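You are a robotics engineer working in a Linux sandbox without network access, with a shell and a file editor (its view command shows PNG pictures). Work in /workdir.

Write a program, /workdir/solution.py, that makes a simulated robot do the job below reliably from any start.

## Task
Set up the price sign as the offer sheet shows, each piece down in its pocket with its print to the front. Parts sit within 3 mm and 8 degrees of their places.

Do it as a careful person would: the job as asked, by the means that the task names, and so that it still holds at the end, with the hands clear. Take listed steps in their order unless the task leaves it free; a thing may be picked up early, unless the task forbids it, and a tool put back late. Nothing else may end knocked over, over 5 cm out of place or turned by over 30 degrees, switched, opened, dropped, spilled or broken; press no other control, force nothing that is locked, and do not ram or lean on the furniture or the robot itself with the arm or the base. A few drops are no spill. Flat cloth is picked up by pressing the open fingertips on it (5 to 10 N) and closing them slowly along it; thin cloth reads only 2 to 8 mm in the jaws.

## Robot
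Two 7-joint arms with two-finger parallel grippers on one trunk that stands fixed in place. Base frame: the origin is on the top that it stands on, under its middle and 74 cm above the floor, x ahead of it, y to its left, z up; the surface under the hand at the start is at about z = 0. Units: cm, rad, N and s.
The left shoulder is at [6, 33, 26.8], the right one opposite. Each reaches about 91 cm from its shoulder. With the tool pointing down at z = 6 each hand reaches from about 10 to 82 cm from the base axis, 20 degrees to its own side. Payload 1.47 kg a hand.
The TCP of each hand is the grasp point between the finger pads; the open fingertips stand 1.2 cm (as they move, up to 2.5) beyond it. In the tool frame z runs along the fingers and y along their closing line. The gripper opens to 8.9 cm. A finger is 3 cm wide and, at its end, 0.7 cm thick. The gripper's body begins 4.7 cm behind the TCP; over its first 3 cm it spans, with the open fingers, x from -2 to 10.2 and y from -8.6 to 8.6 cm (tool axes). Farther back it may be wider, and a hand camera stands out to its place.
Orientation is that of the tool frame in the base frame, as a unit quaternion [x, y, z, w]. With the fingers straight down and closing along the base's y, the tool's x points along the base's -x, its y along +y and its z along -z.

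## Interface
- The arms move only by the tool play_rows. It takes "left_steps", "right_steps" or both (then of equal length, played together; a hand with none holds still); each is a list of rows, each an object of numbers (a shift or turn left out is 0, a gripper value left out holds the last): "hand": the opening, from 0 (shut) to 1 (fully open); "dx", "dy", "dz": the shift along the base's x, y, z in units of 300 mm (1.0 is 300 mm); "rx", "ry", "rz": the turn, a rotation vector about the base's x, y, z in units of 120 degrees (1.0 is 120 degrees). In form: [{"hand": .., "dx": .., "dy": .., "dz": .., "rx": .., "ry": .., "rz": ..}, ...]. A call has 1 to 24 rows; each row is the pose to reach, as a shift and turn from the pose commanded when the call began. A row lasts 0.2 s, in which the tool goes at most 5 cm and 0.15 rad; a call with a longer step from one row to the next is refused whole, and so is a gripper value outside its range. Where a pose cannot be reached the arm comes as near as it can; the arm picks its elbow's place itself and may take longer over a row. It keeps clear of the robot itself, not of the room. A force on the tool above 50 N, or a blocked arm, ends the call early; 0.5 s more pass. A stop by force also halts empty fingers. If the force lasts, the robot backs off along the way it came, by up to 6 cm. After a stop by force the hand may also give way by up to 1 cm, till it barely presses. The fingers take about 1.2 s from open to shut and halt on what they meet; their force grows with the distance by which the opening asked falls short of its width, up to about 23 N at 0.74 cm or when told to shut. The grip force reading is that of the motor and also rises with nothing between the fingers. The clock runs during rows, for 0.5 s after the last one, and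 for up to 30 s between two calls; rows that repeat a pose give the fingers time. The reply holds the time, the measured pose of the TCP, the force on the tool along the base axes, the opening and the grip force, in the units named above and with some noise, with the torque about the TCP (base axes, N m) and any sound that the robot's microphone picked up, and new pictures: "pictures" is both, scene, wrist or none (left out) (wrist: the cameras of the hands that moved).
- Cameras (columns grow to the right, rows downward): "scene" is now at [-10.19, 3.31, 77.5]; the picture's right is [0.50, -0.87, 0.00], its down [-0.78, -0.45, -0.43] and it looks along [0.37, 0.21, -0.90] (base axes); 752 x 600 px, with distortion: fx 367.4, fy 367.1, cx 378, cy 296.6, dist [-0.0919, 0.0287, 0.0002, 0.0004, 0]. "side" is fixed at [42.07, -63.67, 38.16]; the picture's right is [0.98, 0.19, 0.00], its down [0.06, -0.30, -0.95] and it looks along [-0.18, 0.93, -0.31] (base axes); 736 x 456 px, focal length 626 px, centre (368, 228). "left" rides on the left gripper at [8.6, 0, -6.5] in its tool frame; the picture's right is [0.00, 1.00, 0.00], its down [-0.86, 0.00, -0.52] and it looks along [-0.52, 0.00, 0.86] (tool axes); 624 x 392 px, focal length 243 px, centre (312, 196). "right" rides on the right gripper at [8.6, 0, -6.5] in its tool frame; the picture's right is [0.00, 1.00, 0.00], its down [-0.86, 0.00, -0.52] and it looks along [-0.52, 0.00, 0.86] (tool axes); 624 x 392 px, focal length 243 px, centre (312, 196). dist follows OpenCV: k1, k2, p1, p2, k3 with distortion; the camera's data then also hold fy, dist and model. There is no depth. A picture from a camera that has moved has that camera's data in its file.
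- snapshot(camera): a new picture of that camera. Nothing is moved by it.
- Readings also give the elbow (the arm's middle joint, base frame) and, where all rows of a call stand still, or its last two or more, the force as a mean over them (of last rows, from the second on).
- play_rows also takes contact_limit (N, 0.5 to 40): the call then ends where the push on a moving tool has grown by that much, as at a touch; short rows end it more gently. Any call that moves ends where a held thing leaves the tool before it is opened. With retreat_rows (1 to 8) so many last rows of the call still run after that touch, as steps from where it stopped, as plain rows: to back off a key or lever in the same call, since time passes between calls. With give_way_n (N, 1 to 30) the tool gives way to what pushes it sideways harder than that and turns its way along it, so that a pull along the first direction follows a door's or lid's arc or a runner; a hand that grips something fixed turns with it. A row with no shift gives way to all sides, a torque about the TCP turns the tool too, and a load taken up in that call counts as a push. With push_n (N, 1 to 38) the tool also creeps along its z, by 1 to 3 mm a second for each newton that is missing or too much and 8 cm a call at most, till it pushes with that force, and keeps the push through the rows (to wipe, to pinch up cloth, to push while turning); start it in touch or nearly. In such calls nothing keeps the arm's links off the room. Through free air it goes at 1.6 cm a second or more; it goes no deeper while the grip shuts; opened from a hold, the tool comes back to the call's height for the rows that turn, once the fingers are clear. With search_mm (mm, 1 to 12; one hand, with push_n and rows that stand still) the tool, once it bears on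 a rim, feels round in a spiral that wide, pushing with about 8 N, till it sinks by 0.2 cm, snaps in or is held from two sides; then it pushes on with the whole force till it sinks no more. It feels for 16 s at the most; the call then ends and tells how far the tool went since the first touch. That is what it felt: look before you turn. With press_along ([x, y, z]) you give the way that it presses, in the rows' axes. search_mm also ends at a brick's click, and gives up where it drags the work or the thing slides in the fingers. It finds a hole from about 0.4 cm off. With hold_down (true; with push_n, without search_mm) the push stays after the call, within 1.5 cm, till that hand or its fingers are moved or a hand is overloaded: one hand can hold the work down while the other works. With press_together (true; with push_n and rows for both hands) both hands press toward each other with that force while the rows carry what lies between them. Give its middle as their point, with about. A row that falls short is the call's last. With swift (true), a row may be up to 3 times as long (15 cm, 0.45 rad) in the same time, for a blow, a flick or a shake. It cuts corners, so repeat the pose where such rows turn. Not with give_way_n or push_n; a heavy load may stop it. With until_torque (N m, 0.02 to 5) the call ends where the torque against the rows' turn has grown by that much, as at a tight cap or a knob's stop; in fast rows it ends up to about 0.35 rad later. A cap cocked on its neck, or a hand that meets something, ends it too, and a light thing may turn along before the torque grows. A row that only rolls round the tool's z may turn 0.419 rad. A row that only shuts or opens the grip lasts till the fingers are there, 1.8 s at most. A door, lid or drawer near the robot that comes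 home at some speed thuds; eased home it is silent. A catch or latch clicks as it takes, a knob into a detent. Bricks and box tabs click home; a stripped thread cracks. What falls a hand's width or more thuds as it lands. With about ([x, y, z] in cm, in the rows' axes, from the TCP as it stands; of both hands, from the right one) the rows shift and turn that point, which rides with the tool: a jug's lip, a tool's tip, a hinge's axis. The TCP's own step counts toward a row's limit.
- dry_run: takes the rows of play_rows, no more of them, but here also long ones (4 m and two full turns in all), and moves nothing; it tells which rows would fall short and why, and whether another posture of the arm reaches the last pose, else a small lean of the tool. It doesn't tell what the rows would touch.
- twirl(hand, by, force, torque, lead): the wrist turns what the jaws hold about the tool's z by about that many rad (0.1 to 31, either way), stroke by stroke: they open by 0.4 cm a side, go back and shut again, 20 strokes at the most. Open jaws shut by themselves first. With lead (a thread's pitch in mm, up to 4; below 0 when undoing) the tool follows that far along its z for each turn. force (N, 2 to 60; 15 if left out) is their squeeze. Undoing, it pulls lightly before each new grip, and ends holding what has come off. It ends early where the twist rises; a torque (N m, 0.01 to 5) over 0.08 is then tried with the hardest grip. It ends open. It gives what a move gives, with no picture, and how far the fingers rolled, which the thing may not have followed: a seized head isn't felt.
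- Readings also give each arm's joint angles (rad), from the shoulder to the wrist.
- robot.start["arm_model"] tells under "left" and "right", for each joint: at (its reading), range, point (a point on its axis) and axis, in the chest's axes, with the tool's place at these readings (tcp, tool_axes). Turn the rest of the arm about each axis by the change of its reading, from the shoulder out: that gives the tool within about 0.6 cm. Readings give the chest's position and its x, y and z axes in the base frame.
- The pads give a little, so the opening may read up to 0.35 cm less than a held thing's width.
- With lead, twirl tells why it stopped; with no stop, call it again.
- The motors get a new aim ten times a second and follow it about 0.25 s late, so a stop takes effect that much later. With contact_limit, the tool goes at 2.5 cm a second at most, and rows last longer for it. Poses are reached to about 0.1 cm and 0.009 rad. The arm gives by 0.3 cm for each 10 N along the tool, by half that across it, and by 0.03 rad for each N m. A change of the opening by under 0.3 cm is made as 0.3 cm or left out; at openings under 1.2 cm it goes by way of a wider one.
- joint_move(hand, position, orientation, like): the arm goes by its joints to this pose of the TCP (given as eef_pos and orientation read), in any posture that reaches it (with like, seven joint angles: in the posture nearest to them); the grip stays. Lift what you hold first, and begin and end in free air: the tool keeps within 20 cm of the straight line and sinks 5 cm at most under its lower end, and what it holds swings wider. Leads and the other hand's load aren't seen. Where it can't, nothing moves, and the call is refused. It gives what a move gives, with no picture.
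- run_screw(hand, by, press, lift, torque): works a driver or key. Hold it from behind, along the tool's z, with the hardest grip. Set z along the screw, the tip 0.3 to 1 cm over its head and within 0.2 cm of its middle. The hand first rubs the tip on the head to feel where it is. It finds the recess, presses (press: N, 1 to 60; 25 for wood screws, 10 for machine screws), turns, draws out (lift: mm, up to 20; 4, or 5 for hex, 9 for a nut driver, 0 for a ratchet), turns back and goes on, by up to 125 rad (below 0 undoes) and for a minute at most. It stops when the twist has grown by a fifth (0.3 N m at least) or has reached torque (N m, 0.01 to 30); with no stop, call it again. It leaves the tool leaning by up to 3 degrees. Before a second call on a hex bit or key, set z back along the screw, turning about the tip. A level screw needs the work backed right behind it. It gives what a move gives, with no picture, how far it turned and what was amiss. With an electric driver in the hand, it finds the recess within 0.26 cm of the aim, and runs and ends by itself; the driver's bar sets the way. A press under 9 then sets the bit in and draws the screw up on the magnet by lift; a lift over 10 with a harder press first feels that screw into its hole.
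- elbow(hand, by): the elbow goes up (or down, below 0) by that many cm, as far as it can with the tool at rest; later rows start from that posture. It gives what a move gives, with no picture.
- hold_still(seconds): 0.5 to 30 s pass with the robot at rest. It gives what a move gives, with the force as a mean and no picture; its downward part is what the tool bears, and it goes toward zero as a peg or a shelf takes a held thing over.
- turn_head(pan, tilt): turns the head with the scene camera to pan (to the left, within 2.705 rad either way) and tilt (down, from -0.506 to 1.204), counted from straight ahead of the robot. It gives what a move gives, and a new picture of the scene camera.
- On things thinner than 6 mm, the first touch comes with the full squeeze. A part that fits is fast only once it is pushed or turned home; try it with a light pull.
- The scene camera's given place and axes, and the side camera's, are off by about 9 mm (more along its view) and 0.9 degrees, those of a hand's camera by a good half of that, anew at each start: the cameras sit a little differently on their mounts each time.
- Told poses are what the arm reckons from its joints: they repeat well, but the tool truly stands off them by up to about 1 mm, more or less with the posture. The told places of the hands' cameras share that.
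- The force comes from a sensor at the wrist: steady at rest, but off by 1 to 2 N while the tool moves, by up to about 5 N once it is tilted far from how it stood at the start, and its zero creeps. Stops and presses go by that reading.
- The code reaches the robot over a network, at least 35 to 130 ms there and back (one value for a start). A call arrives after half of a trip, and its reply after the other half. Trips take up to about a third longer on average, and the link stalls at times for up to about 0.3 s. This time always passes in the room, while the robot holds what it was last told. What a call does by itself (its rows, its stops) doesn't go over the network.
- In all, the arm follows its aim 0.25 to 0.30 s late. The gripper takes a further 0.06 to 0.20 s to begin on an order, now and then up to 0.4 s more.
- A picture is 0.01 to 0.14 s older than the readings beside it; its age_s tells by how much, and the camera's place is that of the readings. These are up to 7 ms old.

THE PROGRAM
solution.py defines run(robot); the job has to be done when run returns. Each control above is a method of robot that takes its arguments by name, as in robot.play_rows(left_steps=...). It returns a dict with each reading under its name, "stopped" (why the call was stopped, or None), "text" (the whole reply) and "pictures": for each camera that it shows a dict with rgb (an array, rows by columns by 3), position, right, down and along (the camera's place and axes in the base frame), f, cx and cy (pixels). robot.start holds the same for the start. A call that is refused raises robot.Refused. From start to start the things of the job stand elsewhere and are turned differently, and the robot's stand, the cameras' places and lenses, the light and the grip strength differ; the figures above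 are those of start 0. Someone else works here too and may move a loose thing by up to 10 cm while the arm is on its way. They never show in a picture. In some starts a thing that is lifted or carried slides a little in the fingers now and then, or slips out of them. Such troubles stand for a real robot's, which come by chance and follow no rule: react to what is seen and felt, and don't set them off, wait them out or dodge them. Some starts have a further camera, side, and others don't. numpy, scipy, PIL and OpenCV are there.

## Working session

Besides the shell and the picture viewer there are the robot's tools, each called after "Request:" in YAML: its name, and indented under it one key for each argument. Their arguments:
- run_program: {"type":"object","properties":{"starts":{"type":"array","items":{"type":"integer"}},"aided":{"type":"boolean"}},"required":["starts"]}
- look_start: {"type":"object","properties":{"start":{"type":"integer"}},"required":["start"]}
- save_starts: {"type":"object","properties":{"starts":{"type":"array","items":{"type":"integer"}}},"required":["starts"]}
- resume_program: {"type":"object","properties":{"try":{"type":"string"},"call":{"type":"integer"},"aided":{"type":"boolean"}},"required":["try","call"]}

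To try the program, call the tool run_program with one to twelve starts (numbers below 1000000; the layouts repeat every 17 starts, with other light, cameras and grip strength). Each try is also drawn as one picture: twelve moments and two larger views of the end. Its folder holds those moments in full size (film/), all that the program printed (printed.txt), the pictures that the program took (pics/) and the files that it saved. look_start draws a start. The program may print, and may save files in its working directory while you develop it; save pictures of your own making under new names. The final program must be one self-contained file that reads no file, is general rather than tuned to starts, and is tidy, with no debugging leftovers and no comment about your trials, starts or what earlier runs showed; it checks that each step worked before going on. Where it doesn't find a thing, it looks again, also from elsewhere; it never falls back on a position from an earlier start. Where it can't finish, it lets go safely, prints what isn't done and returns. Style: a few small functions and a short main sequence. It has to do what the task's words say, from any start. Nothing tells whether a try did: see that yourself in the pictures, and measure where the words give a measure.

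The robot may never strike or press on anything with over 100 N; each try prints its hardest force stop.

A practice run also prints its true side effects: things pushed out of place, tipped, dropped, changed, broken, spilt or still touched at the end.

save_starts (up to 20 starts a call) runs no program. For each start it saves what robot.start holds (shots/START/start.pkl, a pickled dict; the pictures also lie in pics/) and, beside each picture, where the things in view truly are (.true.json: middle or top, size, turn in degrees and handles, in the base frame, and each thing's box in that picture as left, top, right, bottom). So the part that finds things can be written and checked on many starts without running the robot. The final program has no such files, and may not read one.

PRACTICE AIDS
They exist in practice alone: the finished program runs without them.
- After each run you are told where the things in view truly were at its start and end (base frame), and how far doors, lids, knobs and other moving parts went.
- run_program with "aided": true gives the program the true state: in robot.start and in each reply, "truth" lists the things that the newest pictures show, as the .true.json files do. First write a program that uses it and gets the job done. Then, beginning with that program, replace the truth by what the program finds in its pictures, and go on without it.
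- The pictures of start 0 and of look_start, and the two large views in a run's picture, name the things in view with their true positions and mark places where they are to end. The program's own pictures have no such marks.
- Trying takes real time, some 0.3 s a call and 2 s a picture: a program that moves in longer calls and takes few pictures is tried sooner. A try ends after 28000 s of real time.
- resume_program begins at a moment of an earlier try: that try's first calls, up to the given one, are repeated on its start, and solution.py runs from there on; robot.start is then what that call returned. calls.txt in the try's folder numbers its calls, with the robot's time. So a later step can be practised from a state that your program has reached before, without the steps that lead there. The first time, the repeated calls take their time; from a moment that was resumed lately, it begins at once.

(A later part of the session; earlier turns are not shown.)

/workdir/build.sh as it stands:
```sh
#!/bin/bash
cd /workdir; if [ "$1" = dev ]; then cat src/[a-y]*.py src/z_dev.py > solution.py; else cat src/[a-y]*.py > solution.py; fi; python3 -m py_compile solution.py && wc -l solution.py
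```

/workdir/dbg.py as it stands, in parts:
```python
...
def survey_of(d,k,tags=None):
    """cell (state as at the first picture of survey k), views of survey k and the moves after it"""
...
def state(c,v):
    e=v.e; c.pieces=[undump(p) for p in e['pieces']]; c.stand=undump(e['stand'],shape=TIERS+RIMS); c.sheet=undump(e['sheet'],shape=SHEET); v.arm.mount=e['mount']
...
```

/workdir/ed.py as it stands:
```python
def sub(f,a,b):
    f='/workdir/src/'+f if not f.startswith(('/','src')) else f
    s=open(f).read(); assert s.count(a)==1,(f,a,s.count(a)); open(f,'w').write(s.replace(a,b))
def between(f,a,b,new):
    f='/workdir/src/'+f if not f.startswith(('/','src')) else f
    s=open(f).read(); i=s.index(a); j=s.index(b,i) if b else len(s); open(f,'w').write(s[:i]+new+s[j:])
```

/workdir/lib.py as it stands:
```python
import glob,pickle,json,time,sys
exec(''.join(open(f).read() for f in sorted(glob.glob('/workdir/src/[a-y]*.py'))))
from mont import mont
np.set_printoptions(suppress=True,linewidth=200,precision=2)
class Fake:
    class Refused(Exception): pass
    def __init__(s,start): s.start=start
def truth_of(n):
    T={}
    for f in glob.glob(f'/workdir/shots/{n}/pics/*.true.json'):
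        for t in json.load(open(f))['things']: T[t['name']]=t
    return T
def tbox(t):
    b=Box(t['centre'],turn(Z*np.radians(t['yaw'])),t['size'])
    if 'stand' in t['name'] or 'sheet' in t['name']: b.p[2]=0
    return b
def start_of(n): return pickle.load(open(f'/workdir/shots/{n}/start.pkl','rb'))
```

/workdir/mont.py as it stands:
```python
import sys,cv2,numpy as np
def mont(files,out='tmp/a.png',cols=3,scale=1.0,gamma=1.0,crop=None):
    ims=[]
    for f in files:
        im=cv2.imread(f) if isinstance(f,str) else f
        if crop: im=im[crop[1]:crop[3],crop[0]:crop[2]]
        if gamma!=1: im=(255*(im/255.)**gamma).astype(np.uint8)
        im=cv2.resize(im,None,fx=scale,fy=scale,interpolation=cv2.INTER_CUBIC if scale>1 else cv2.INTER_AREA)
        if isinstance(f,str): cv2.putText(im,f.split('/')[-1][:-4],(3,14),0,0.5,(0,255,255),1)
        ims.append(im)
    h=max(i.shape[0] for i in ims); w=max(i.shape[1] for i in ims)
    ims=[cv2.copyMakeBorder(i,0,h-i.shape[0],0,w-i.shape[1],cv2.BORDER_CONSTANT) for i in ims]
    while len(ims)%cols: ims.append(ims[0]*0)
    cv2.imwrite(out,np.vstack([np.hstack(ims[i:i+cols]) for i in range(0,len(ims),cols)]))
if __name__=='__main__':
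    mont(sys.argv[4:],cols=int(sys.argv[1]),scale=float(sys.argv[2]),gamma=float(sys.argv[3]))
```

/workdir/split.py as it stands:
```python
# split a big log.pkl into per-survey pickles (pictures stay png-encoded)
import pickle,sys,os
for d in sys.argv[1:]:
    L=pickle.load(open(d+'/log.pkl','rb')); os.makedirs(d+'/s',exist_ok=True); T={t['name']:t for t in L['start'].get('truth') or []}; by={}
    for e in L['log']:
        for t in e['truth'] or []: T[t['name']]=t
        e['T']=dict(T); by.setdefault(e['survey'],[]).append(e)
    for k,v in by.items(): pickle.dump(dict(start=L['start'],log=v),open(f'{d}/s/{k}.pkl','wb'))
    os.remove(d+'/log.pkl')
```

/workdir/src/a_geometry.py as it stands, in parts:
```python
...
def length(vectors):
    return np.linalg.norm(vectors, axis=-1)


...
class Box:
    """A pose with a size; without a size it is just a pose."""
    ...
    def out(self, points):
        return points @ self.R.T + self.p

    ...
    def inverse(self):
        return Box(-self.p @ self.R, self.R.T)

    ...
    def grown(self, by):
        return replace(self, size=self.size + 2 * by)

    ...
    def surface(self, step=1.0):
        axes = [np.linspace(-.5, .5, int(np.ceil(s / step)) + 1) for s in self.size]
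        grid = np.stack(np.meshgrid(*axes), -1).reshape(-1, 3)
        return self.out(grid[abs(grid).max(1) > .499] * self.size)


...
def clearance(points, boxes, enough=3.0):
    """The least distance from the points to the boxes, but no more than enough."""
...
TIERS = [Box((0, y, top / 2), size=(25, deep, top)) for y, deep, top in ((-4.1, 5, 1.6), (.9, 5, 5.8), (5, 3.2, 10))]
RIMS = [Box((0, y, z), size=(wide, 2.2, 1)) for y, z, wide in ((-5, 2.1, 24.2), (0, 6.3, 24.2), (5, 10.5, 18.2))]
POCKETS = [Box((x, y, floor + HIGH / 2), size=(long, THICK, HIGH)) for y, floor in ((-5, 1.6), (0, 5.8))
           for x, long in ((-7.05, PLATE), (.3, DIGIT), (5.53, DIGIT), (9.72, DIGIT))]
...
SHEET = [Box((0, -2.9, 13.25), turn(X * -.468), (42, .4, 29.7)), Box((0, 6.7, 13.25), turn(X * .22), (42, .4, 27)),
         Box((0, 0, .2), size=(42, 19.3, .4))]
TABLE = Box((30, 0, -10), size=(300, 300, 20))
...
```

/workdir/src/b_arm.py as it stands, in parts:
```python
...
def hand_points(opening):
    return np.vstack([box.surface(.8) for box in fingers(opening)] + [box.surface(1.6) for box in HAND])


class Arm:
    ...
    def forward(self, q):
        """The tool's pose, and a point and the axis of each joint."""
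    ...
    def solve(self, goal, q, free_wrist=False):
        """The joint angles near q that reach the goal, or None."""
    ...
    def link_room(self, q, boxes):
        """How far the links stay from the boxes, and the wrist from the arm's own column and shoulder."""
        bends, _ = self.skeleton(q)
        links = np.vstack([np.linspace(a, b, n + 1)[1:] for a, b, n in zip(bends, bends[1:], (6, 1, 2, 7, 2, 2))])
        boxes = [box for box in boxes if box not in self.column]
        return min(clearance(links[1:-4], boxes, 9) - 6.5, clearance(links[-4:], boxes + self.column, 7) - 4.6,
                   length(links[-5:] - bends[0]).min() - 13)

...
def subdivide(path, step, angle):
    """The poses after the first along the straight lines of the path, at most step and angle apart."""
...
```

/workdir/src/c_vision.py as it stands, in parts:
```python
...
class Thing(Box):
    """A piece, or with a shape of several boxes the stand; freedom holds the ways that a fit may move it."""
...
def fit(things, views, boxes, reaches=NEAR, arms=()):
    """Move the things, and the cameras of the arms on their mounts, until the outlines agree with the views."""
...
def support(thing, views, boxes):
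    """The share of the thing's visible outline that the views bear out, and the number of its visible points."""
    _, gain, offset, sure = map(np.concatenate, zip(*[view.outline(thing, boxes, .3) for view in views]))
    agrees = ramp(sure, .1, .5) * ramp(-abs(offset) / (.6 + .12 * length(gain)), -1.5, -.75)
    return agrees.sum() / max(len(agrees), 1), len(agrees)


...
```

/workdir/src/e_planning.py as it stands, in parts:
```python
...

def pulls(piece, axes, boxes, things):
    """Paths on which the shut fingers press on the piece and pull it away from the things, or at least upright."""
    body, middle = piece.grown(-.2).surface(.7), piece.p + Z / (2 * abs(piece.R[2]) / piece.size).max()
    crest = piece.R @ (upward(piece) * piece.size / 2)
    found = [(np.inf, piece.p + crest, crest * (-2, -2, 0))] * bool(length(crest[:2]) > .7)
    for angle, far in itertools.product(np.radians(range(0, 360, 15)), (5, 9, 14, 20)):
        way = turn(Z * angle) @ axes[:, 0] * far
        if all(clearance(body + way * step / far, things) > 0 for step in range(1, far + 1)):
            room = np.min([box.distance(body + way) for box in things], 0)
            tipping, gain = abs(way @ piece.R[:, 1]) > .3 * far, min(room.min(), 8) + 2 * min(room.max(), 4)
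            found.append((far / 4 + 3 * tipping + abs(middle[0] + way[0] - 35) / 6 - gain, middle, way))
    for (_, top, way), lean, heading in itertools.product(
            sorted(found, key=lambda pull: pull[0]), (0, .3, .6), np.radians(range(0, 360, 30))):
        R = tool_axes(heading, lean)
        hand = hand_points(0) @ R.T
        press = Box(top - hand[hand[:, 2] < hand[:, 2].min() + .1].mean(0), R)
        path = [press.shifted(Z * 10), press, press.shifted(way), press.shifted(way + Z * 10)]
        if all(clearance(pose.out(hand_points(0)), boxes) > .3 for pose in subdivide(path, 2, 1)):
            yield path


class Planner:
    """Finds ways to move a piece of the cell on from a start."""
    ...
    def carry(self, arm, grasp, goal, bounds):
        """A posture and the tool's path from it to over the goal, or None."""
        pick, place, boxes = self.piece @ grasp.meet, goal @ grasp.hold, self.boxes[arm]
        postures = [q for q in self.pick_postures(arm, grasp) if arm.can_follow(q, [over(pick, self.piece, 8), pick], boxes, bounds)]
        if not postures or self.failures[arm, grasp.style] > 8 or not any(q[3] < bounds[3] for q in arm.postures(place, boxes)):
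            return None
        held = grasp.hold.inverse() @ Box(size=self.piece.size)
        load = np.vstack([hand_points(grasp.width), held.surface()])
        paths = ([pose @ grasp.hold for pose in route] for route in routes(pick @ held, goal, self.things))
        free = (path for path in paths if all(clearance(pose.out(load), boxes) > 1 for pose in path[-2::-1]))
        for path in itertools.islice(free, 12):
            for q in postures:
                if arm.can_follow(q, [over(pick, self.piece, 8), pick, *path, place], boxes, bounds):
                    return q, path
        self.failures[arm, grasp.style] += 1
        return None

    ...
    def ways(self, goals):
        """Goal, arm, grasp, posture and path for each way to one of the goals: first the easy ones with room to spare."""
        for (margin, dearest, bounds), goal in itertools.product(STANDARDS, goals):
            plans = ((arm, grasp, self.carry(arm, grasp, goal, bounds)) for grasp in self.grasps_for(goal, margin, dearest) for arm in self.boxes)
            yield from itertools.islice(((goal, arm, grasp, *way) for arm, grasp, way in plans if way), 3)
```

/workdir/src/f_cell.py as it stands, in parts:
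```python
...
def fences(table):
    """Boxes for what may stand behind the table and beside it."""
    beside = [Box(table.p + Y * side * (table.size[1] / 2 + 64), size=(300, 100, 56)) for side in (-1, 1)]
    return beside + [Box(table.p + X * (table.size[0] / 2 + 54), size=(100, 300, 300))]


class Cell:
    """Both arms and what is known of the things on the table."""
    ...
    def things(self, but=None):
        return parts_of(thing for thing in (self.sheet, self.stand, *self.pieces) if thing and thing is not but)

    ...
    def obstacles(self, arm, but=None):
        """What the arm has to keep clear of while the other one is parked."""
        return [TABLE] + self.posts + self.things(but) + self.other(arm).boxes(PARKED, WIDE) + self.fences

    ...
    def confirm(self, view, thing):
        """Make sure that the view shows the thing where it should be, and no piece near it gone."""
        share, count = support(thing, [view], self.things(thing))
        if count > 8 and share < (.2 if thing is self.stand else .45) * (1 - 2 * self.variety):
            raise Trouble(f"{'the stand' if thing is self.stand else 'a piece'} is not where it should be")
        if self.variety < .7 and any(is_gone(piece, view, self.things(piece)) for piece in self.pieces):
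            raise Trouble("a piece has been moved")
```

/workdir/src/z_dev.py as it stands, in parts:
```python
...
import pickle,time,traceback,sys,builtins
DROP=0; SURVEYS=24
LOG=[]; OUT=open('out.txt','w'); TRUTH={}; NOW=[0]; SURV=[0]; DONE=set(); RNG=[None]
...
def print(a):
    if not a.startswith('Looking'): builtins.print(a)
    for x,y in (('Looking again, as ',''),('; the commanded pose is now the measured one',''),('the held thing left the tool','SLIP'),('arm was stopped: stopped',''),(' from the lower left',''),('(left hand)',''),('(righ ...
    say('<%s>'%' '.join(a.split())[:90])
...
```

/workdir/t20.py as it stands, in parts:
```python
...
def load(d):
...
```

Request:
run_program:
  starts: [19,28,31,32]
  aided: true

```text
start 19: the program ran to its end; ended at 1117 s after 637 calls; force stops 0; side effects: none; picture: runs/022_start19/film.png
truly, at the start (base frame, cm): offer header middle [34.3, 15.4, 2.4], turned -20.0 degrees; cola plate middle [61.7, 1.7, 2.4], turned -157.0 degrees; number two block middle [47.0, -17.9, 2.4], turned -152.0 degrees; number eight block middle [47.9, -40.6, 2.4], turned -82.0 degrees; number zero block middle [17.3, -23.4, 2.4], turned 35.0 degrees; juice plate middle [5.5, -10.1, 2.4], turned 51.0 degrees; number four block middle [19.8, -38.4, 2.4], turned 7.0 degrees; number seven block middle [41.4, -55.9, 2.4], turned -165.0 degrees; number five block middle [22.2, -12.3, 2.4], turned -71.0 degrees; number one block middle [31.2, -54.5, 2.4], turned -93.0 degrees; number three block middle [23.0, -47.0, 2.4], turned -90.0 degrees; price sign stand middle [32.0, -19.7, 5.5], turned -90.0 degrees; offer sheet middle [65.6, -27.2, 13.3], turned -101.0 degrees; water plate middle [32.5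, 1.5, 2.4], turned -85.0 degrees; tea plate middle [23.2, 15.5, 2.4], turned -83.0 degrees
truly, at the end (base frame, cm): offer header middle [37.0, -19.7, 12.4], turned -90.0 degrees; cola plate middle [32.0, -12.7, 8.2], turned -90.0 degrees; number two block middle [32.0, -20.0, 8.2], turned -90.0 degrees; number eight block middle [32.0, -25.2, 8.2], turned -90.0 degrees; number zero block middle [32.1, -29.4, 8.2], turned -90.0 degrees; juice plate middle [27.0, -12.7, 4.0], turned -90.0 degrees; number four block middle [27.1, -20.0, 4.0], turned -90.0 degrees; number seven block middle [27.1, -25.3, 4.0], turned -90.0 degrees; number five block middle [27.1, -29.4, 4.0], turned -90.0 degrees; number three block middle [23.0, -47.0, 2.4], turned -90.0 degrees; number one block middle [31.2, -54.5, 2.4], turned -93.0 degrees
The sign is set up.

start 28: the program ran to its end; ended at 1474 s after 849 calls; force stops 1, the hardest at 54 N; side effects: os one was pushed out of place; picture: runs/022_start28/film.png
truly, at the start (base frame, cm): offer header middle [38.3, 25.7, 2.4], turned 27.0 degrees; cola plate middle [42.3, 8.5, 2.4], turned 96.0 degrees; number two block middle [0.2, -23.2, 2.4], turned 178.0 degrees; number eight block middle [44.8, -28.9, 2.4], turned 30.0 degrees; number zero block middle [27.6, -31.9, 2.4], turned -177.0 degrees; juice plate middle [43.9, -2.9, 2.4], turned -110.0 degrees; number four block middle [35.9, -48.5, 2.4], turned -20.0 degrees; number seven block middle [42.3, -18.5, 2.4], turned 61.0 degrees; number five block middle [9.0, -50.7, 2.4], turned -126.0 degrees; number one block middle [26.2, -49.5, 2.4], turned -93.0 degrees; price sign stand middle [27.0, -14.7, 5.5], turned -90.0 degrees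; number three block middle [18.0, -42.0, 2.4], turned -90.0 degrees; offer sheet middle [60.0, -21.9, 13.3], turned -95.0 degrees; water plate middle [27.5, 6.5, 2.4], turned -85.0 degrees
truly, at the end (base frame, cm): offer header middle [32.0, -14.6, 12.4], turned -90.0 degrees; cola plate middle [27.0, -7.6, 8.2], turned -90.0 degrees; number two block middle [27.0, -14.9, 8.2], turned -90.0 degrees; number eight block middle [27.1, -20.2, 8.2], turned -90.0 degrees; number zero block middle [27.0, -24.4, 8.2], turned -89.0 degrees; juice plate middle [22.0, -7.6, 4.0], turned -90.0 degrees; number four block middle [22.1, -15.0, 4.0], turned -90.0 degrees; number seven block middle [22.0, -20.2, 4.0], turned -90.0 degrees; number five block middle [22.0, -24.4, 4.0], turned -90.0 degrees; number one block middle [24.5, -55.7, 2.4], turned -104.0 degrees; number three block middle [18.0, -42.0, 2.4], turned -90.0 degrees
The sign is set up.

start 31: the program ran to its end; ended at 1016 s after 610 calls; force stops 0; side effects: none; picture: runs/022_start31/film.png
truly, at the start (base frame, cm): offer header middle [43.7, 29.1, 2.4], turned -70.0 degrees; cola plate middle [25.8, 44.7, 2.4], turned 155.0 degrees; number two block middle [44.4, -13.8, 2.4], turned -151.0 degrees; number eight block middle [39.3, -16.5, 2.4], turned 174.0 degrees; number zero block middle [27.0, -26.8, 2.4], turned -96.0 degrees; juice plate middle [20.4, 24.9, 2.4], turned 50.0 degrees; number four block middle [45.9, -8.3, 2.4], turned 155.0 degrees; number seven block middle [7.8, -12.5, 2.4], turned 53.0 degrees; number five block middle [13.6, 5.1, 2.4], turned -140.0 degrees; water plate middle [32.5, 21.5, 2.4], turned -85.0 degrees; price sign stand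 middle [32.0, 0.3, 5.5], turned -90.0 degrees; offer sheet middle [65.5, 1.0, 13.3], turned -100.0 degrees; number three block middle [23.0, -27.0, 2.4], turned -90.0 degrees; number one block middle [31.2, -34.5, 2.4], turned -93.0 degrees; tea plate middle [23.2, 35.5, 2.4], turned -83.0 degrees
truly, at the end (base frame, cm): offer header middle [37.0, 0.3, 12.4], turned -90.0 degrees; cola plate middle [32.0, 7.3, 8.2], turned -90.0 degrees; number two block middle [32.0, 0.0, 8.2], turned -90.0 degrees; number eight block middle [32.0, -5.2, 8.2], turned -90.0 degrees; number zero block middle [32.0, -9.4, 8.2], turned -90.0 degrees; juice plate middle [27.0, 7.3, 4.0], turned -90.0 degrees; number four block middle [27.0, 0.0, 4.0], turned -90.0 degrees; number seven block middle [27.0, -5.2, 4.0], turned -90.0 degrees; number five block middle [27.0, -9.4, 4.0], turned -90.0 degrees; tea plate middle [23.2, 35.5, 2.4], turned -83.0 degrees
The sign is set up.

start 32: the program ran to its end; ended at 548 s after 327 calls; force stops 0; side effects: none; picture: runs/022_start32/film.png
truly, at the start (base frame, cm): offer header middle [50.9, 27.7, 2.4], turned 71.0 degrees; cola plate middle [8.9, 11.3, 2.4], turned 171.0 degrees; number two block middle [35.7, -28.6, 2.4], turned -71.0 degrees; number eight block middle [13.3, -0.1, 2.4], turned -136.0 degrees; number zero block middle [44.1, -4.8, 2.4], turned -49.0 degrees; juice plate middle [-2.3, 13.4, 2.4], turned -90.0 degrees; number four block middle [34.1, -20.5, 2.4], turned 54.0 degrees; number seven block middle [41.7, -18.0, 2.4], turned -177.0 degrees; number five block middle [26.4, -24.3, 2.4], turned -104.0 degrees; price sign stand middle [27.0, 5.3, 5.5], turned -90.0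 degrees; number one block middle [26.2, -29.5, 2.4], turned -93.0 degrees; offer sheet middle [59.9, -4.6, 13.3], turned -94.0 degrees; water plate middle [27.5, 26.5, 2.4], turned -85.0 degrees; number three block middle [18.0, -22.0, 2.4], turned -90.0 degrees
truly, at the end (base frame, cm): offer header middle [32.0, 5.4, 12.4], turned -90.0 degrees; cola plate middle [27.0, 12.4, 8.2], turned -90.0 degrees; number two block middle [27.0, 5.0, 8.2], turned -90.0 degrees; number eight block middle [27.0, -0.2, 8.2], turned -90.0 degrees; number zero block middle [27.0, -4.3, 8.2], turned -90.0 degrees; juice plate middle [22.0, 12.4, 4.0], turned -90.0 degrees; number four block middle [22.0, 5.1, 4.0], turned -90.0 degrees; number seven block middle [22.0, -0.1, 4.0], turned -90.0 degrees; number five block middle [22.0, -4.3, 4.0], turned -90.0 degrees; tea plate middle [18.2, 40.5, 2.4], turned -83.0 degrees
The sign is set up.
```

```bash
cd /workdir; cat > lg.sh <<'E'
#!/bin/bash
for d in "$@"; do echo "== $d"; cut -c1-330 $d/out.txt | sed 's/\(REF \)\+/REF /g; s/\(short \)\+/short /g; s/ e0\.[01]//g'; done
E
chmod +x lg.sh; ./lg.sh runs/022_start*; grep -c . runs/022_start*/calls.txt; for d in runs/022_start*; do echo $d $(grep -o REF $d/out.txt | wc -l) $(grep -c joint_move $d/calls.txt) $(grep -c snapshot $d/calls.txt); done
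```

```text
== runs/022_start19

S1 c0 [] jui fou sev fiv search <feeling for a pocket may have shifted the stand.> 
S2 c150 short [] col <the right in row 11 : SLIP.> 
S3 c200 [col F] col:F>E(r30,0) 
S4 c250 [col E] col:E>P(r-45,0) two <the right in row 13 : SLIP.> 
S5 c312 [] two eig zer(r-30,-10) off <the stand is not where it should be.> 
S6 c412 [] off <the stand is not where it should be.> 
S7 c472 [] off 
S8 c531 [] <The sign is set up.> END t 1116.8 cpu 217 
 
== runs/022_start28

S1 c0 [] jui fou <the right in row 5 : SLIP.> 
S2 c116 [] fou short sev fiv col search <feeling for a pocket may have shifted the stand.> 
S3 c230 [] short <there is no way to take a piece.> 
S4 c327 [] short two:U>U(l30,0) 
S5 c403 [] two eig <the right in row 15 : SLIP.> 
S6 c466 [eig B?] eig:B>E(r30,0) 
S7 c514 [eig E] eig:E>P(r-30,0) FORCE play_rows c562 stopped in row 19 (right hand): the force on the tool passed its limit at 54 N (the readin <the right in row 19 : the force on the tool passed its limit at 54 N (the readings are fro> 
S8 c567 [eig E] eig:E>P(r-30,0) zer off res [0.1 0.1 0.6] 
S9 c658 [] <The sign is set up.> END t 1474.3 cpu 328 
 
== runs/022_start31

S1 c0 [] jui(l45,0) fou res [0.  0.  0.6] sev fiv col two <the right in row 8 : SLIP.> 
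S2 c196 [zer U mis0.22|two B?] two:B>E(r30,0) 
S3 c248 [two E] two:E>P(r-60,0) <the right in row 8 : SLIP.> 
S4 c300 [two B?] two:B>E(r30,0) 
S5 c348 [two E] two:E>P(r-60,0) eig zer off <the left in row 8 : SLIP.> 
S6 c450 [] off 
S7 c503 [] <The sign is set up.> END t 1016.0 cpu 185 
 
== runs/022_start32

S1 c0 [] jui(l-15,-20) fou sev fiv short col(l30,0) two eig zer off 
S2 c242 [] <The sign is set up.> END t 548.1 cpu 81 
 
runs/022_start19/calls.txt:637
runs/022_start28/calls.txt:849
runs/022_start31/calls.txt:610
runs/022_start32/calls.txt:327
runs/022_start19 0 216 159
runs/022_start28 0 263 175
runs/022_start31 0 203 147
runs/022_start32 0 99 64
```

```bash
cd /workdir && cat > t60.py <<'E'
# track a thing through a run's log: python3 t60.py 022_start28 one
import pickle,sys,numpy as np
L=pickle.load(open(f'runs/{sys.argv[1]}/log.pkl','rb'))['log']; last=None
for i,e in enumerate(L):
    for t in e['truth'] or []:
        if sys.argv[2] in t['name']:
            c=np.r_[t['centre'],t['yaw']/20]
            if last is None or abs(c-last).max()>.15: print(i,'S%d'%e['survey'],e['tag'],e['arm'],'t',e['t'],t['centre'],t['yaw'],'| previously seen',seen if last is not None else None)
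            last=c; seen=(i,e['survey'],e['tag'],e['t'])
E
python3 t60.py 022_start28 'number one'; python3 t60.py 022_start28 'eight'; sed -n '1,3p' runs/022_start28/calls.txt
```

```text
0 S1 look_round left t 9.6 [26.2, -49.5, 2.4] -93.0 | previously seen None
136 S8 look_round left t 1230.8 [24.5, -55.7, 2.4] -104.0 | previously seen (135, 7, 'take', 1192.0)
0 S1 look_round left t 9.6 [44.8, -28.9, 2.4] 30.0 | previously seen None
104 S6 look_round left t 1007.1 [47.5, -25.9, 0.7] -164.0 | previously seen (103, 5, 'take', 988.5)
119 S6 transfer right t 1105.0 [38.1, -36.0, 1.6] -65.0 | previously seen (118, 6, 'take', 1086.3)
136 S8 look_round left t 1230.8 [37.4, -36.0, 1.6] 97.0 | previously seen (135, 7, 'take', 1192.0)
153 S8 insert right t 1335.4 [27.1, -20.1, 11.8] -90.0 | previously seen (152, 8, 'take', 1319.0)
154 S8 transfer right t 1341.8 [27.1, -20.2, 8.2] -90.0 | previously seen (153, 8, 'insert', 1335.4)
1 0.8 s play_rows
2 0.9 s dry_run
3 2.0 s play_rows
```

View /workdir/runs/022_start28/film.png

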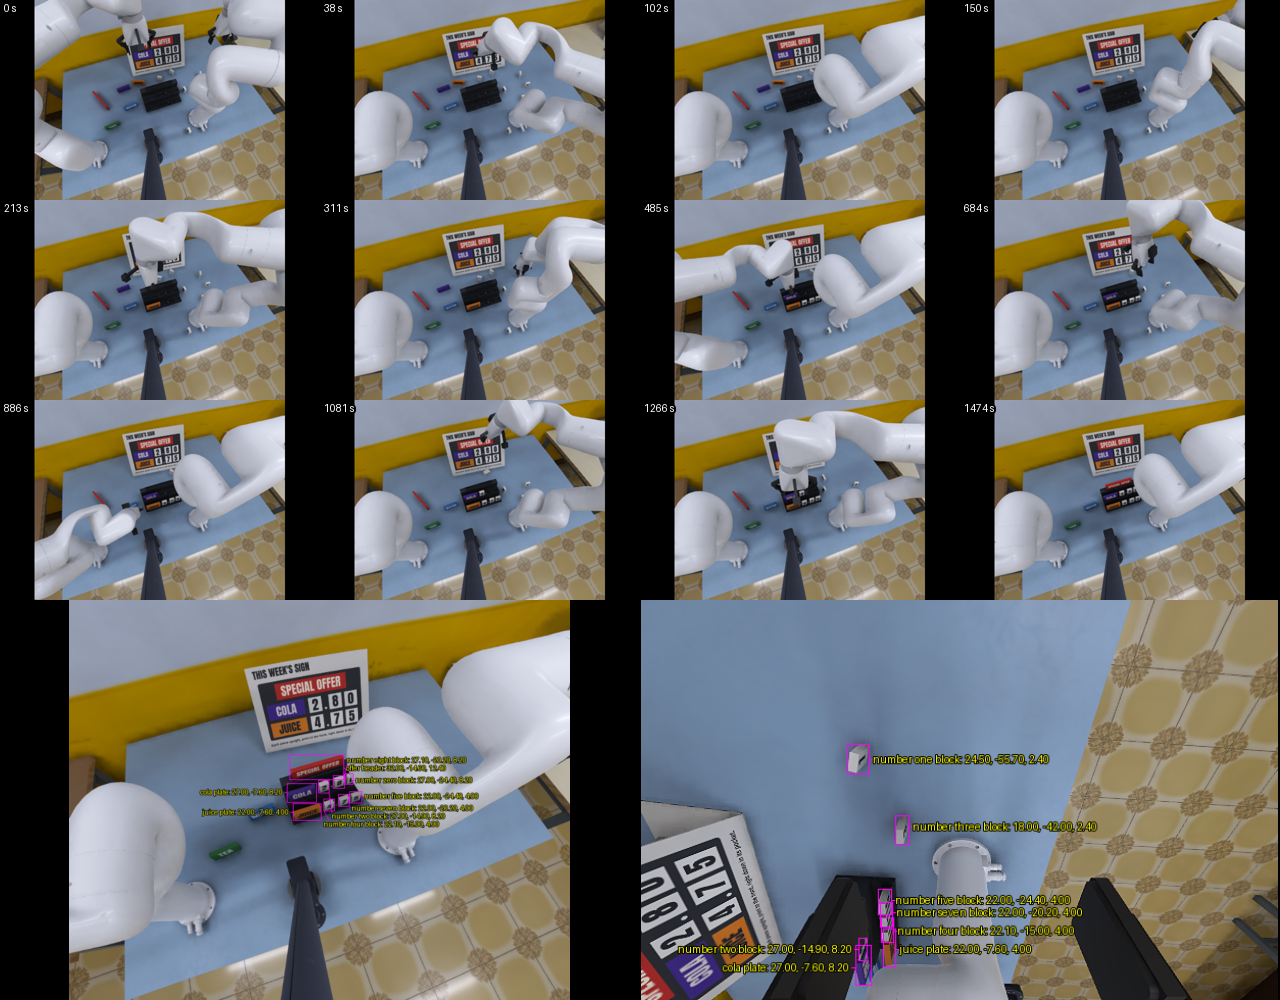

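```bash
cd /workdir && sed -n '548,572p' runs/022_start28/calls.txt | cut -c1-200; ls runs/022_start28 runs/022_start28/film | head -40; cat > t61.py <<'E'
from lib import *
L=pickle.load(open('runs/022_start28/log.pkl','rb'))['log']
for i in (134,135,136):
    e=L[i]; print(i,e['tag'],e['arm'],e['t'],e['tool'][0],e['q'],e['w'])
e=L[135]; print(e['tool'][1])
for p in e['pieces']: print(p['p'],p['size'][0])
E
python3 t61.py
```

```text
548 910.8 s joint_move
549 910.9 s snapshot
550 911.8 s play_rows
551 913.4 s joint_move
552 915.6 s joint_move
553 915.7 s snapshot
554 917.1 s joint_move
555 917.2 s snapshot
556 918.8 s joint_move
557 918.9 s snapshot
558 920.4 s joint_move
559 920.5 s snapshot
560 923.9 s joint_move
561 923.9 s snapshot
562 926.4 s joint_move
563 926.5 s snapshot
564 928.9 s joint_move
565 931.1 s joint_move
566 931.3 s snapshot
567 947.8 s joint_move
568 950.1 s joint_move
569 952.5 s joint_move
570 952.6 s dry_run
571 954.6 s play_rows
572 954.7 s dry_run
runs/022_start28:
calls.txt
film
film.png
log.pkl
out.txt
pics
printed.txt
solution.py

runs/022_start28/film:
00_0s.png
01_38s.png
02_102s.png
03_150s.png
04_213s.png
05_311s.png
06_485s.png
07_684s.png
08_886s.png
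09_1081s.png
10_1266s.png
11_1474s.png
134 look_at right 1179.6 [ 38.02 -23.06  16.76] [ 0.51 -0.05  0.15  2.34 -0.54  1.36 -0.66] 8.9
135 take right 1192.0 [ 40.59 -36.07   8.33] [ 1.9  -0.7  -1.85  2.14 -0.58  1.43 -2.69] 3.4
136 look_round left 1230.8 [44.04 52.1  33.05] [-0.48 -0.18  0.02  1.94 -0.    1.39  0.42] 8.9
[[-0.86  0.02 -0.5 ]
 [ 0.02  1.    0.01]
 [ 0.5   0.   -0.86]]
[38.29 25.66  2.4 ] 17.0
[22.04 -7.73  3.98] 9.0
[27.46  6.45  2.4 ] 9.0
[18.14 20.46  2.4 ] 9.0
[ 26.17 -49.58   2.4 ] 3.2
[ 21.92 -20.18   4.06] 3.2
[ 17.95 -42.04   2.4 ] 3.2
[ 27.53 -31.97   2.4 ] 3.2
[ 21.96 -24.46   4.03] 3.2
[ 26.99 -14.98   8.27] 3.2
[ 21.95 -15.05   4.07] 3.2
[26.95 -7.68  8.17] 9.0
[ 38.1  -36.05   1.6 ] 3.2
```

```bash
cd /workdir && awk '$2>1185 && $2<1232' runs/022_start28/calls.txt | cut -c1-100 | tr '\n' ';'; cat > t61.py <<'E'
from lib import *
D=pickle.load(open('runs/022_start28/log.pkl','rb')); L=D['log']; e=L[135]
c=Cell(Fake(dict(D['start'])))
def th(d,**k): return Thing(d['p'],d['R'],d['size'],d['kind'],d['free'],glyph=d['glyph'],colour=d['colour'],**k)
c.sheet=th(e['sheet'],shape=SHEET); c.stand=th(e['stand'],shape=TIERS+RIMS); c.pieces=[th(p) for p in e['pieces']]
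c.table=Box((32.5,-7,0),size=(84,122,0)); c.fences=fences(c.table); arm=c.arms[1]; p=c.pieces[-1]; goal=c.stand@POCKETS[6]
print(p.R)
for g,a,gr,q,path in itertools.islice(Planner(c,p,p).ways([goal]),3):
    print(a.name,gr.style,q,(p@gr.meet).p); qq=e['q']
    for i,pose in enumerate(subdivide([p@gr.meet,*path],3,.13)):
        qq=a.solve(pose,qq)
        if qq is None: break
        if i%3==0: print(i,pose.p,pose.R[:,2],qq,a.forward(qq)[1][3],'%.1f'%a.link_room(qq,c.obstacles(a,p)))
    break
E
OMP_NUM_THREADS=1 python3 t61.py
```

```text
693 1186.7 s joint_move;694 1186.8 s dry_run;695 1189.2 s play_rows;696 1189.4 s dry_run;697 1191.0 s play_rows;698 1192.0 s play_rows;699 1192.1 s snapshot;700 1194.7 s play_rows;701 1196.1 s play_rows;702 1201.6 s play_rows;703 1205.9 s play_rows;704 1211.3 s play_rows;705 1215.0 s play_rows;706 1217.8 s play_rows;707 1218.8 s play_rows;708 1220.1 s play_rows;709 1220.9 s play_rows;710 1221.0 s dry_run;711 1224.3 s play_rows;712 1228.8 s joint_move;713 1230.8 s joint_move;714 1230.9 s snapshot;[[-0.   -0.02  1.  ]
 [ 0.   -1.   -0.02]
 [ 1.    0.    0.  ]]
right (np.float64(0.0), np.float64(1.0), np.float64(0.0), 3.141592653589793, np.float64(-0.5235987755982988), 0) [ 1.88 -0.41 -1.86  2.12 -0.33  1.47 -2.89] [ 40.54 -36.09   3.94]
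0 [ 40.54 -36.09   5.44] [-0.5   0.01 -0.87] [ 1.94 -0.74 -1.93  2.16 -0.63  1.38 -2.67] [ 18.33 -50.92  47.15] 2.4
3 [ 39.32 -36.53   7.14] [-0.43  0.09 -0.9 ] [ 1.74 -0.64 -1.81  2.28 -0.54  1.26 -2.55] [ 14.14 -50.28  49.66] 2.4
6 [ 37.48 -37.19   7.44] [-0.28  0.17 -0.94] [ 1.39 -0.53 -1.6   2.48 -0.46  1.04 -2.37] [  8.54 -48.57  52.07] 2.4
9 [ 35.59 -37.47   7.69] [-0.15  0.17 -0.97] [ 1.02 -0.5  -1.3   2.66 -0.46  0.88 -2.09] [  3.58 -46.57  53.21] 2.4
12 [ 33.66 -37.55   7.92] [-0.05  0.1  -0.99] [ 0.71 -0.55 -1.04  2.81 -0.55  0.79 -1.71] [ -0.98 -44.95  53.18] 2.4
15 [ 31.99 -37.38   8.1 ] [-0.02  0.   -1.  ] [ 0.53 -0.58 -0.81  2.9  -0.61  0.78 -1.29] [ -3.28 -42.86  53.33] 2.4
18 [ 30.43 -37.1    8.25] [-0.05 -0.1  -0.99] [ 0.44 -0.58 -0.63  2.93 -0.6   0.83 -0.88] [ -3.88 -41.09  53.71] 2.4
21 [ 29.19 -36.89   8.34] [-0.15 -0.16 -0.97] [ 0.43 -0.5  -0.51  2.89 -0.52  0.92 -0.54] [ -2.07 -39.52  54.72] 2.4
24 [ 28.1  -36.72   8.4 ] [-0.29 -0.17 -0.94] [ 0.42 -0.39 -0.47  2.82 -0.4   1.02 -0.27] [  0.71 -37.97  55.69] 2.4
27 [ 27.09 -36.85   8.41] [-0.43 -0.08 -0.9 ] [ 0.4  -0.28 -0.49  2.73 -0.25  1.11 -0.1 ] [  3.74 -36.63  56.28] 2.4
30 [ 26.13 -37.12   8.39] [-0.53  0.07 -0.85] [ 0.36 -0.17 -0.54  2.66 -0.11  1.19  0.03] [  6.49 -35.72  56.46] 2.4
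33 [ 24.95 -37.65   8.32] [-0.56  0.28 -0.78] [ 0.29 -0.09 -0.63  2.62  0.04  1.26  0.1 ] [  8.44 -35.51  56.39] 2.4
36 [ 23.64 -38.31   8.22] [-0.5   0.51 -0.71] [ 0.2  -0.02 -0.73  2.61  0.19  1.32  0.14] [ 10.05 -35.75  56.19] 2.4
39 [ 21.96 -38.92   8.07] [-0.33  0.71 -0.62] [ 0.09  0.04 -0.84  2.63  0.32  1.36  0.13] [ 10.86 -36.5   55.99] 2.4
42 [ 20.09 -39.5    7.9 ] [-0.09  0.84 -0.53] [-0.05  0.11 -0.96  2.67  0.44  1.42  0.09] [ 11.98 -37.57  55.63] 2.4
45 [ 21.62 -34.81  10.35] [-0.    0.87 -0.5 ] [-0.01 -0.2  -0.97  2.81  0.41  1.36  0.38] [  3.02 -37.31  56.13] 2.4
48 [ 24.85 -27.49  14.12] [-0.    0.87 -0.5 ] [ 0.02 -0.52 -0.75  2.95  0.52  1.28  0.7 ] [ -5.2  -36.8   54.14] 2.4
51 [ 27.01 -22.6   14.14] [-0.    0.87 -0.5 ] [ 0.18 -0.53 -0.64  2.99  0.73  1.15  0.74] [ -4.52 -38.07  54.2 ] 2.4
```

```bash
cd /workdir && cat >> t61.py <<'E'
load=np.vstack([hand_points(gr.width),(gr.hold.inverse()@Box(size=p.size)).surface()]); boxes=c.obstacles(arm,p)
print('waypoints',[round(clearance(x.out(load),boxes),1) for x in path])
print('fine',[round(float(clearance(x.out(load),boxes)),1) for x in subdivide([p@gr.meet,*path],3,.13)])
print('one',[round(float(clearance(x.out(load),[c.pieces[4]],9)),1) for x in subdivide([p@gr.meet,*path],3,.13)][30:])
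print('table',[round(float(clearance(x.out(load),[TABLE],9)),1) for x in subdivide([p@gr.meet,*path],3,.13)][30:])
E
OMP_NUM_THREADS=1 python3 t61.py | tail -4 | sed 's/np.float64//g'
```

```text
waypoints [3.0, (2.6), (2.3), (2.0), (2.2), (2.3), (2.1), (1.4), (2.7), (2.2), (2.4), (1.6), (2.5), 3.0, (2.4), (2.0)]
fine [1.5, 3.0, 2.9, 2.8, 2.8, 2.7, 2.7, 2.6, 2.6, 2.5, 2.4, 2.4, 2.4, 2.3, 2.3, 2.3, 2.2, 2.1, 2.0, 2.0, 2.0, 2.0, 2.1, 2.1, 2.2, 2.2, 2.2, 2.2, 2.2, 2.2, 2.3, 2.3, 2.3, 2.4, 2.4, 2.5, 2.5, 2.1, 0.5, -0.4, -0.3, 0.2, 1.4, 1.4, 2.7, 2.2, 2.4, 1.6, 2.5, 3.0, 2.4, 2.0]
one [8.3, 7.7, 6.9, 6.3, 5.9, 5.4, 3.7, 2.1, 0.5, -0.4, -0.3, 0.2, 2.2, 4.0, 3.2, 2.3, 2.9, 5.0, 7.7, 9.0, 9.0, 9.0]
table [2.3, 2.3, 2.3, 2.4, 2.4, 2.5, 2.5, 2.6, 2.6, 2.7, 2.7, 2.4, 1.9, 1.5, 2.7, 4.0, 5.2, 6.5, 7.8, 9.0, 9.0, 7.8]
```

```bash
cd /workdir && python3 split.py runs/022_start* >/dev/null; cat t53.py; cat dbg.py
```

```text
# the close views (take/insert/transfer) of a survey with the outline of the thing checked
from dbg import *
ims=[]
for a in sys.argv[1:]:
    r,k,tag,i=a.split(':'); d=glob.glob('runs/'+r.replace('_','_start'))[0]; c,V=survey_of(d,k); v=[x for x in V if x.tag==tag][int(i)]; state(c,v); T=v.T
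    p=c.stand if tag=='insert' else min(c.pieces,key=lambda p:length(p.p-v.tool.out(Z*4)))
    if tag=='take': fit([p],[x for x in V if x.tag in('look_round','look_at')]+[v],c.things(p))
    n='price sign stand' if tag=='insert' else nameof(T,p)
    print(a,n,'support %.2f n%d'%support(p,[v],c.things(p)),'err',(p.p-T[n]['centre'])[:2],v.arm.name,v.tool.p,v.tool.R[:,2])
    ims.append(np.uint8(255*(draw(v,[p],c.things(p),.3,s=1)/255)**.8))
ims+=[ims[0]*0]*(len(ims)%2); cv2.imwrite('/tmp/z.png',np.vstack([np.hstack(ims[i:i+2]) for i in range(0,len(ims),2)]))
from lib import *
def setq(a,q,w=8.89,tool=None):
    t=Box(*tool) if tool else a.forward(q)[0]; a.reading={a.name+'_joint angles':q,a.name+'_eef_pos':t.p,a.name+'_orientation':Rotation.from_matrix(t.R).as_quat(),a.name+'_grip_width':w}
def draw(view,things,boxes,reach=.4,s=2):
    im=cv2.resize(np.uint8(view.rgb[:,:,::-1]),None,fx=s,fy=s,interpolation=cv2.INTER_CUBIC)
    for t in things:
        P,g,off,sure=view.outline(t,boxes+parts_of(o for o in things if o is not t),reach)
        if not len(P): continue
        uv=view.project(P); uv2=view.project(P+g/length(g)[:,None]**2*off[:,None])
        for a,b,w in zip(uv,uv2,sure):
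            a=tuple(np.int32((a+.5)*s)); b=tuple(np.int32((b+.5)*s))
            if w>.1: cv2.line(im,a,b,(0,int(255*w),255-int(255*w)),1)
            cv2.circle(im,a,1,(0,255,255) if w>.1 else (255,0,255),-1)
    return im
def kinds(view,boxes):
    k=view.kinds; im=k[...,0:1]*np.array([255,255,255])+k[...,1:2]*np.array([0,0,255])+k[...,3:]*np.array([200,120,0])
    m=view.over_table(boxes)[...,None]; return np.uint8(im*(.5+.5*m)+(1-m)*np.array([0,60,0]))
def oldviews(d):
    from dev import loadlog
    L=loadlog(d); r=Fake(L['start']); arms=[Arm(r,n) for n in('left','right')]; T={}; views=[]
    for t in L['start']['truth']: T[t['name']]=t
    for e in L['log']:
        if e['tag']!='survey': continue
        for t in e['truth']: T[t['name']]=t
        a=arms[e['arm']=='right']; setq(a,e['q'],e['w'],e['tool'])
        views.append(View(a,e['pic'],POST+arms[0].column+arms[1].column+a.links()[:-1]+[a.pose@f for f in fingers(e['w'])]))
    return arms,views,T,L
def newviews(d,tags=None):
    from dev import loadlog
    L=loadlog(d); r=Fake(L['start']); c=Cell(r); T={}; views=[]
    for t in L['start'].get('truth') or []: T[t['name']]=t
    for e in L['log']:
        if tags and e['tag'] not in tags: continue
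        if e['tag'] in('look_round','look_at'):
            for t in e['truth'] or []: T.setdefault(t['name'],t)
        a=c.arms[e['arm']=='right']; setq(a,e['q'],e['w'],e['tool'])
        v=View(a,e['pic'],[Box(*b) for b in e['blinds']]); v.e=e; views.append(v)
    for a in c.arms: a.table_colour=table_colour([v for v in views if v.arm is a][:7])
    return c,views,T,L
def undump(d,**kw): return None if d is None else Thing(d['p'],d['R'],d['size'],d['kind'],d['free'],colour=d['colour'],glyph=d['glyph'],**kw)
def thing(T,k):
    b=tbox(T[k]); return Thing(b.p,b.R,b.size,WHITE if 'number' in k else COLOURED)
def survey_of(d,k,tags=None):
    """cell (state as at the first picture of survey k), views of survey k and the moves after it"""
    L=pickle.load(open(f'{d}/s/{k}.pkl','rb')); c=Cell(Fake(L['start'])); views=[]
    for e in L['log']:
        if tags and e['tag'] not in tags: continue
        e['pic']['rgb']=cv2.imdecode(e['pic']['rgb'],1)[:,:,::-1].copy()
        a=c.arms[e['arm']=='right']; setq(a,e['q'],e['w'],e['tool'])
        v=View(a,e['pic'],[Box(*b) for b in e['blinds']]); v.e=e; v.tool=a.pose; v.T=e['T']; v.tag=e['tag']; views.append(v)
    for a in c.arms:
        own=[v for v in views if v.arm is a and v.tag=='look_round']
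        if own: a.table_colour=table_colour(own); a.mount=own[0].e['mount']
    state(c,views[0]); return c,views
def state(c,v):
    e=v.e; c.pieces=[undump(p) for p in e['pieces']]; c.stand=undump(e['stand'],shape=TIERS+RIMS); c.sheet=undump(e['sheet'],shape=SHEET); v.arm.mount=e['mount']
def nameof(T,p):
    k=min((k for k in T if 'stand' not in k and 'sheet' not in k),key=lambda k:length(T[k]['centre']-p.p)); return k
```

```bash
cd /workdir && OMP_NUM_THREADS=1 python3 t53.py 022_19:5:insert:-1 022_19:7:insert:-1
```

```text
022_19:5:insert:-1 price sign stand support 0.19 n26 err [ 0.05 -0.01] right [ 37.11 -19.66  18.64] [-0.  0. -1.]
022_19:7:insert:-1 price sign stand support 0.16 n25 err [ 0.07 -0.02] right [ 37.18 -19.67  18.62] [-0.  0. -1.]
```

View /tmp/z.png

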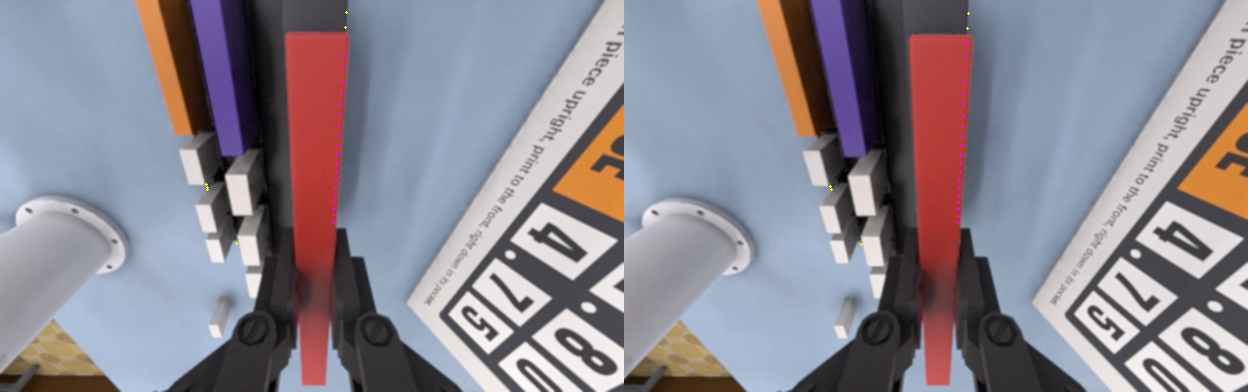

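```bash
cd /workdir && cat > /tmp/e.py <<'E'
from ed import *
sub('src/e_planning.py','''        free = (path for path in paths if all(clearance(pose.out(load), boxes) > 1 for pose in path[-2::-1]))
        for path in itertools.islice(free, 12):
''','''        for path in itertools.islice((path for path in paths if is_free(path[:-1], load, boxes)), 12):
''')
sub('src/e_planning.py','''def pulls(piece,''','''def is_free(path, load, boxes):
    """Whether the points of the load keep clear of the boxes all along the path, by more away from its ends."""
    def clear(pose):
        return clearance(pose.out(load), boxes) > 1 + min(length(pose.p - [path[0].p, path[-1].p]).min() / 12, .7)

    return all(map(clear, path[::-1])) and all(map(clear, subdivide(path, 1.5, .1)))


def pulls(piece,''')
sub('src/f_cell.py','''support(thing, [view], self.things(thing))''','''support(thing, [view], [box.grown(.25) for box in self.things(thing)])''')
E
PYTHONPATH=. python3 /tmp/e.py && ./build.sh dev && (OMP_NUM_THREADS=1 timeout 570 python3 t16.py $(seq 0 16) > /tmp/t16.txt 2>&1 & OMP_NUM_THREADS=1 timeout 570 python3 t36.py 'range(0,30)' 3 > /tmp/t36.txt 2>&1; wait); grep -v '^[0-9]* $' /tmp/t16.txt | cut -c1-200; cat /tmp/t36.txt | cut -c1-200
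```

```text
1445 solution.py
2 four  [ 20. -38.] r lean 0 roll 0 cost -0.2 q5 -3.0 z 12 41s
5 four  [43. -6.] r lean 0 roll 9 cost 1.5 q5 0.1 z 18 2s
6 offer [42. 12.] l lean 0 roll -9 cost 2.1 q5 0.1 z 13 1s
7 four  [  5. -18.] l lean -14 roll 9 cost 1.3 q5 -0.4 z 8 3s
11 five  [  9. -51.] r lean 0 roll 0 cost -0.2 q5 2.9 z 12 38s | two b [  0. -23.] l lean 0 roll 20 cost 2.6 q5 -0.4 z 12 6s
14 juice [20. 25.] r lean -14 roll 9 cost 1.3 q5 -0.2 z 8 17s
15 juice [-2. 13.] r lean 0 roll -20 cost 2.6 q5 0.5 z 12 4s
28 eight D [ 45. -38.] gap 1.7: D>E(r l29 r20) E>U(r l-45 r0) U>P(r l0 r0) 50s
{'ok': 30, 'moves': 61}
```

```bash
cd /workdir && cat > t62.py <<'E'
# confirm statistics on logged close views
from dbg import *
R={'insert':[],'take':[],'transfer':[]}
for d in sys.argv[1:]:
  for f in sorted(glob.glob(d+'/s/*.pkl')):
    k=f.split('/')[-1][:-4]
    try: c,V=survey_of(d,k)
    except Exception as e: continue
    for v in V:
        if v.tag not in R or v.arm.table_colour is None: continue
        state(c,v)
        p=c.stand if v.tag=='insert' else min(c.pieces,key=lambda p:length(p.p-v.tool.out(Z*4)) if v.tag=='take' else length((p.p-v.tool.out(Z*2))[:2])+(p.glyph is not None)*9)
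        if v.tag=='take': fit([p],[v],c.things(p))
        a=support(p,[v],c.things(p)); b=support(p,[v],[x.grown(.25) for x in c.things(p)])
        R[v.tag].append((*a,*b))
for k,r in R.items():
    r=np.array(r); print(k,len(r),'old',np.sort(r[r[:,1]>8,0])[:8],(r[:,1]<=8).sum(),'new',np.sort(r[r[:,3]>8,2])[:8],(r[:,3]<=8).sum())
E
OMP_NUM_THREADS=1 timeout 570 python3 t62.py runs/022_start* runs/016_start{22,13,2}
```

```text
insert 64 old [0.16 0.16 0.19 0.29 0.3  0.3  0.31 0.36] 0 new [0.29 0.38 0.4  0.44 0.47 0.5  0.59 0.61] 7
take 99 old [0.69 0.7  0.72 0.72 0.86 0.87 0.87 0.88] 0 new [0.69 0.7  0.72 0.72 0.87 0.87 0.88 0.88] 0
transfer 70 old [0.48 0.65 0.66 0.66 0.72 0.73 0.75 0.77] 0 new [0.48 0.61 0.65 0.66 0.7  0.73 0.75 0.77] 0
```

```bash
cd /workdir && sed -i 's/^DROP=0; SURVEYS=24/DROP=.3; SURVEYS=24/' src/z_dev.py && ./build.sh dev && grep -n "is_free\|grown(.25)" src/*.py && grep -n '^DROP' solution.py
```

```text
1445 solution.py
src/e_planning.py:80:def is_free(path, load, boxes):
src/e_planning.py:141:        for path in itertools.islice((path for path in paths if is_free(path[:-1], load, boxes)), 12):
src/f_cell.py:150:        share, count = support(thing, [view], [box.grown(.25) for box in self.things(thing)])
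1377:DROP=.3; SURVEYS=24
```

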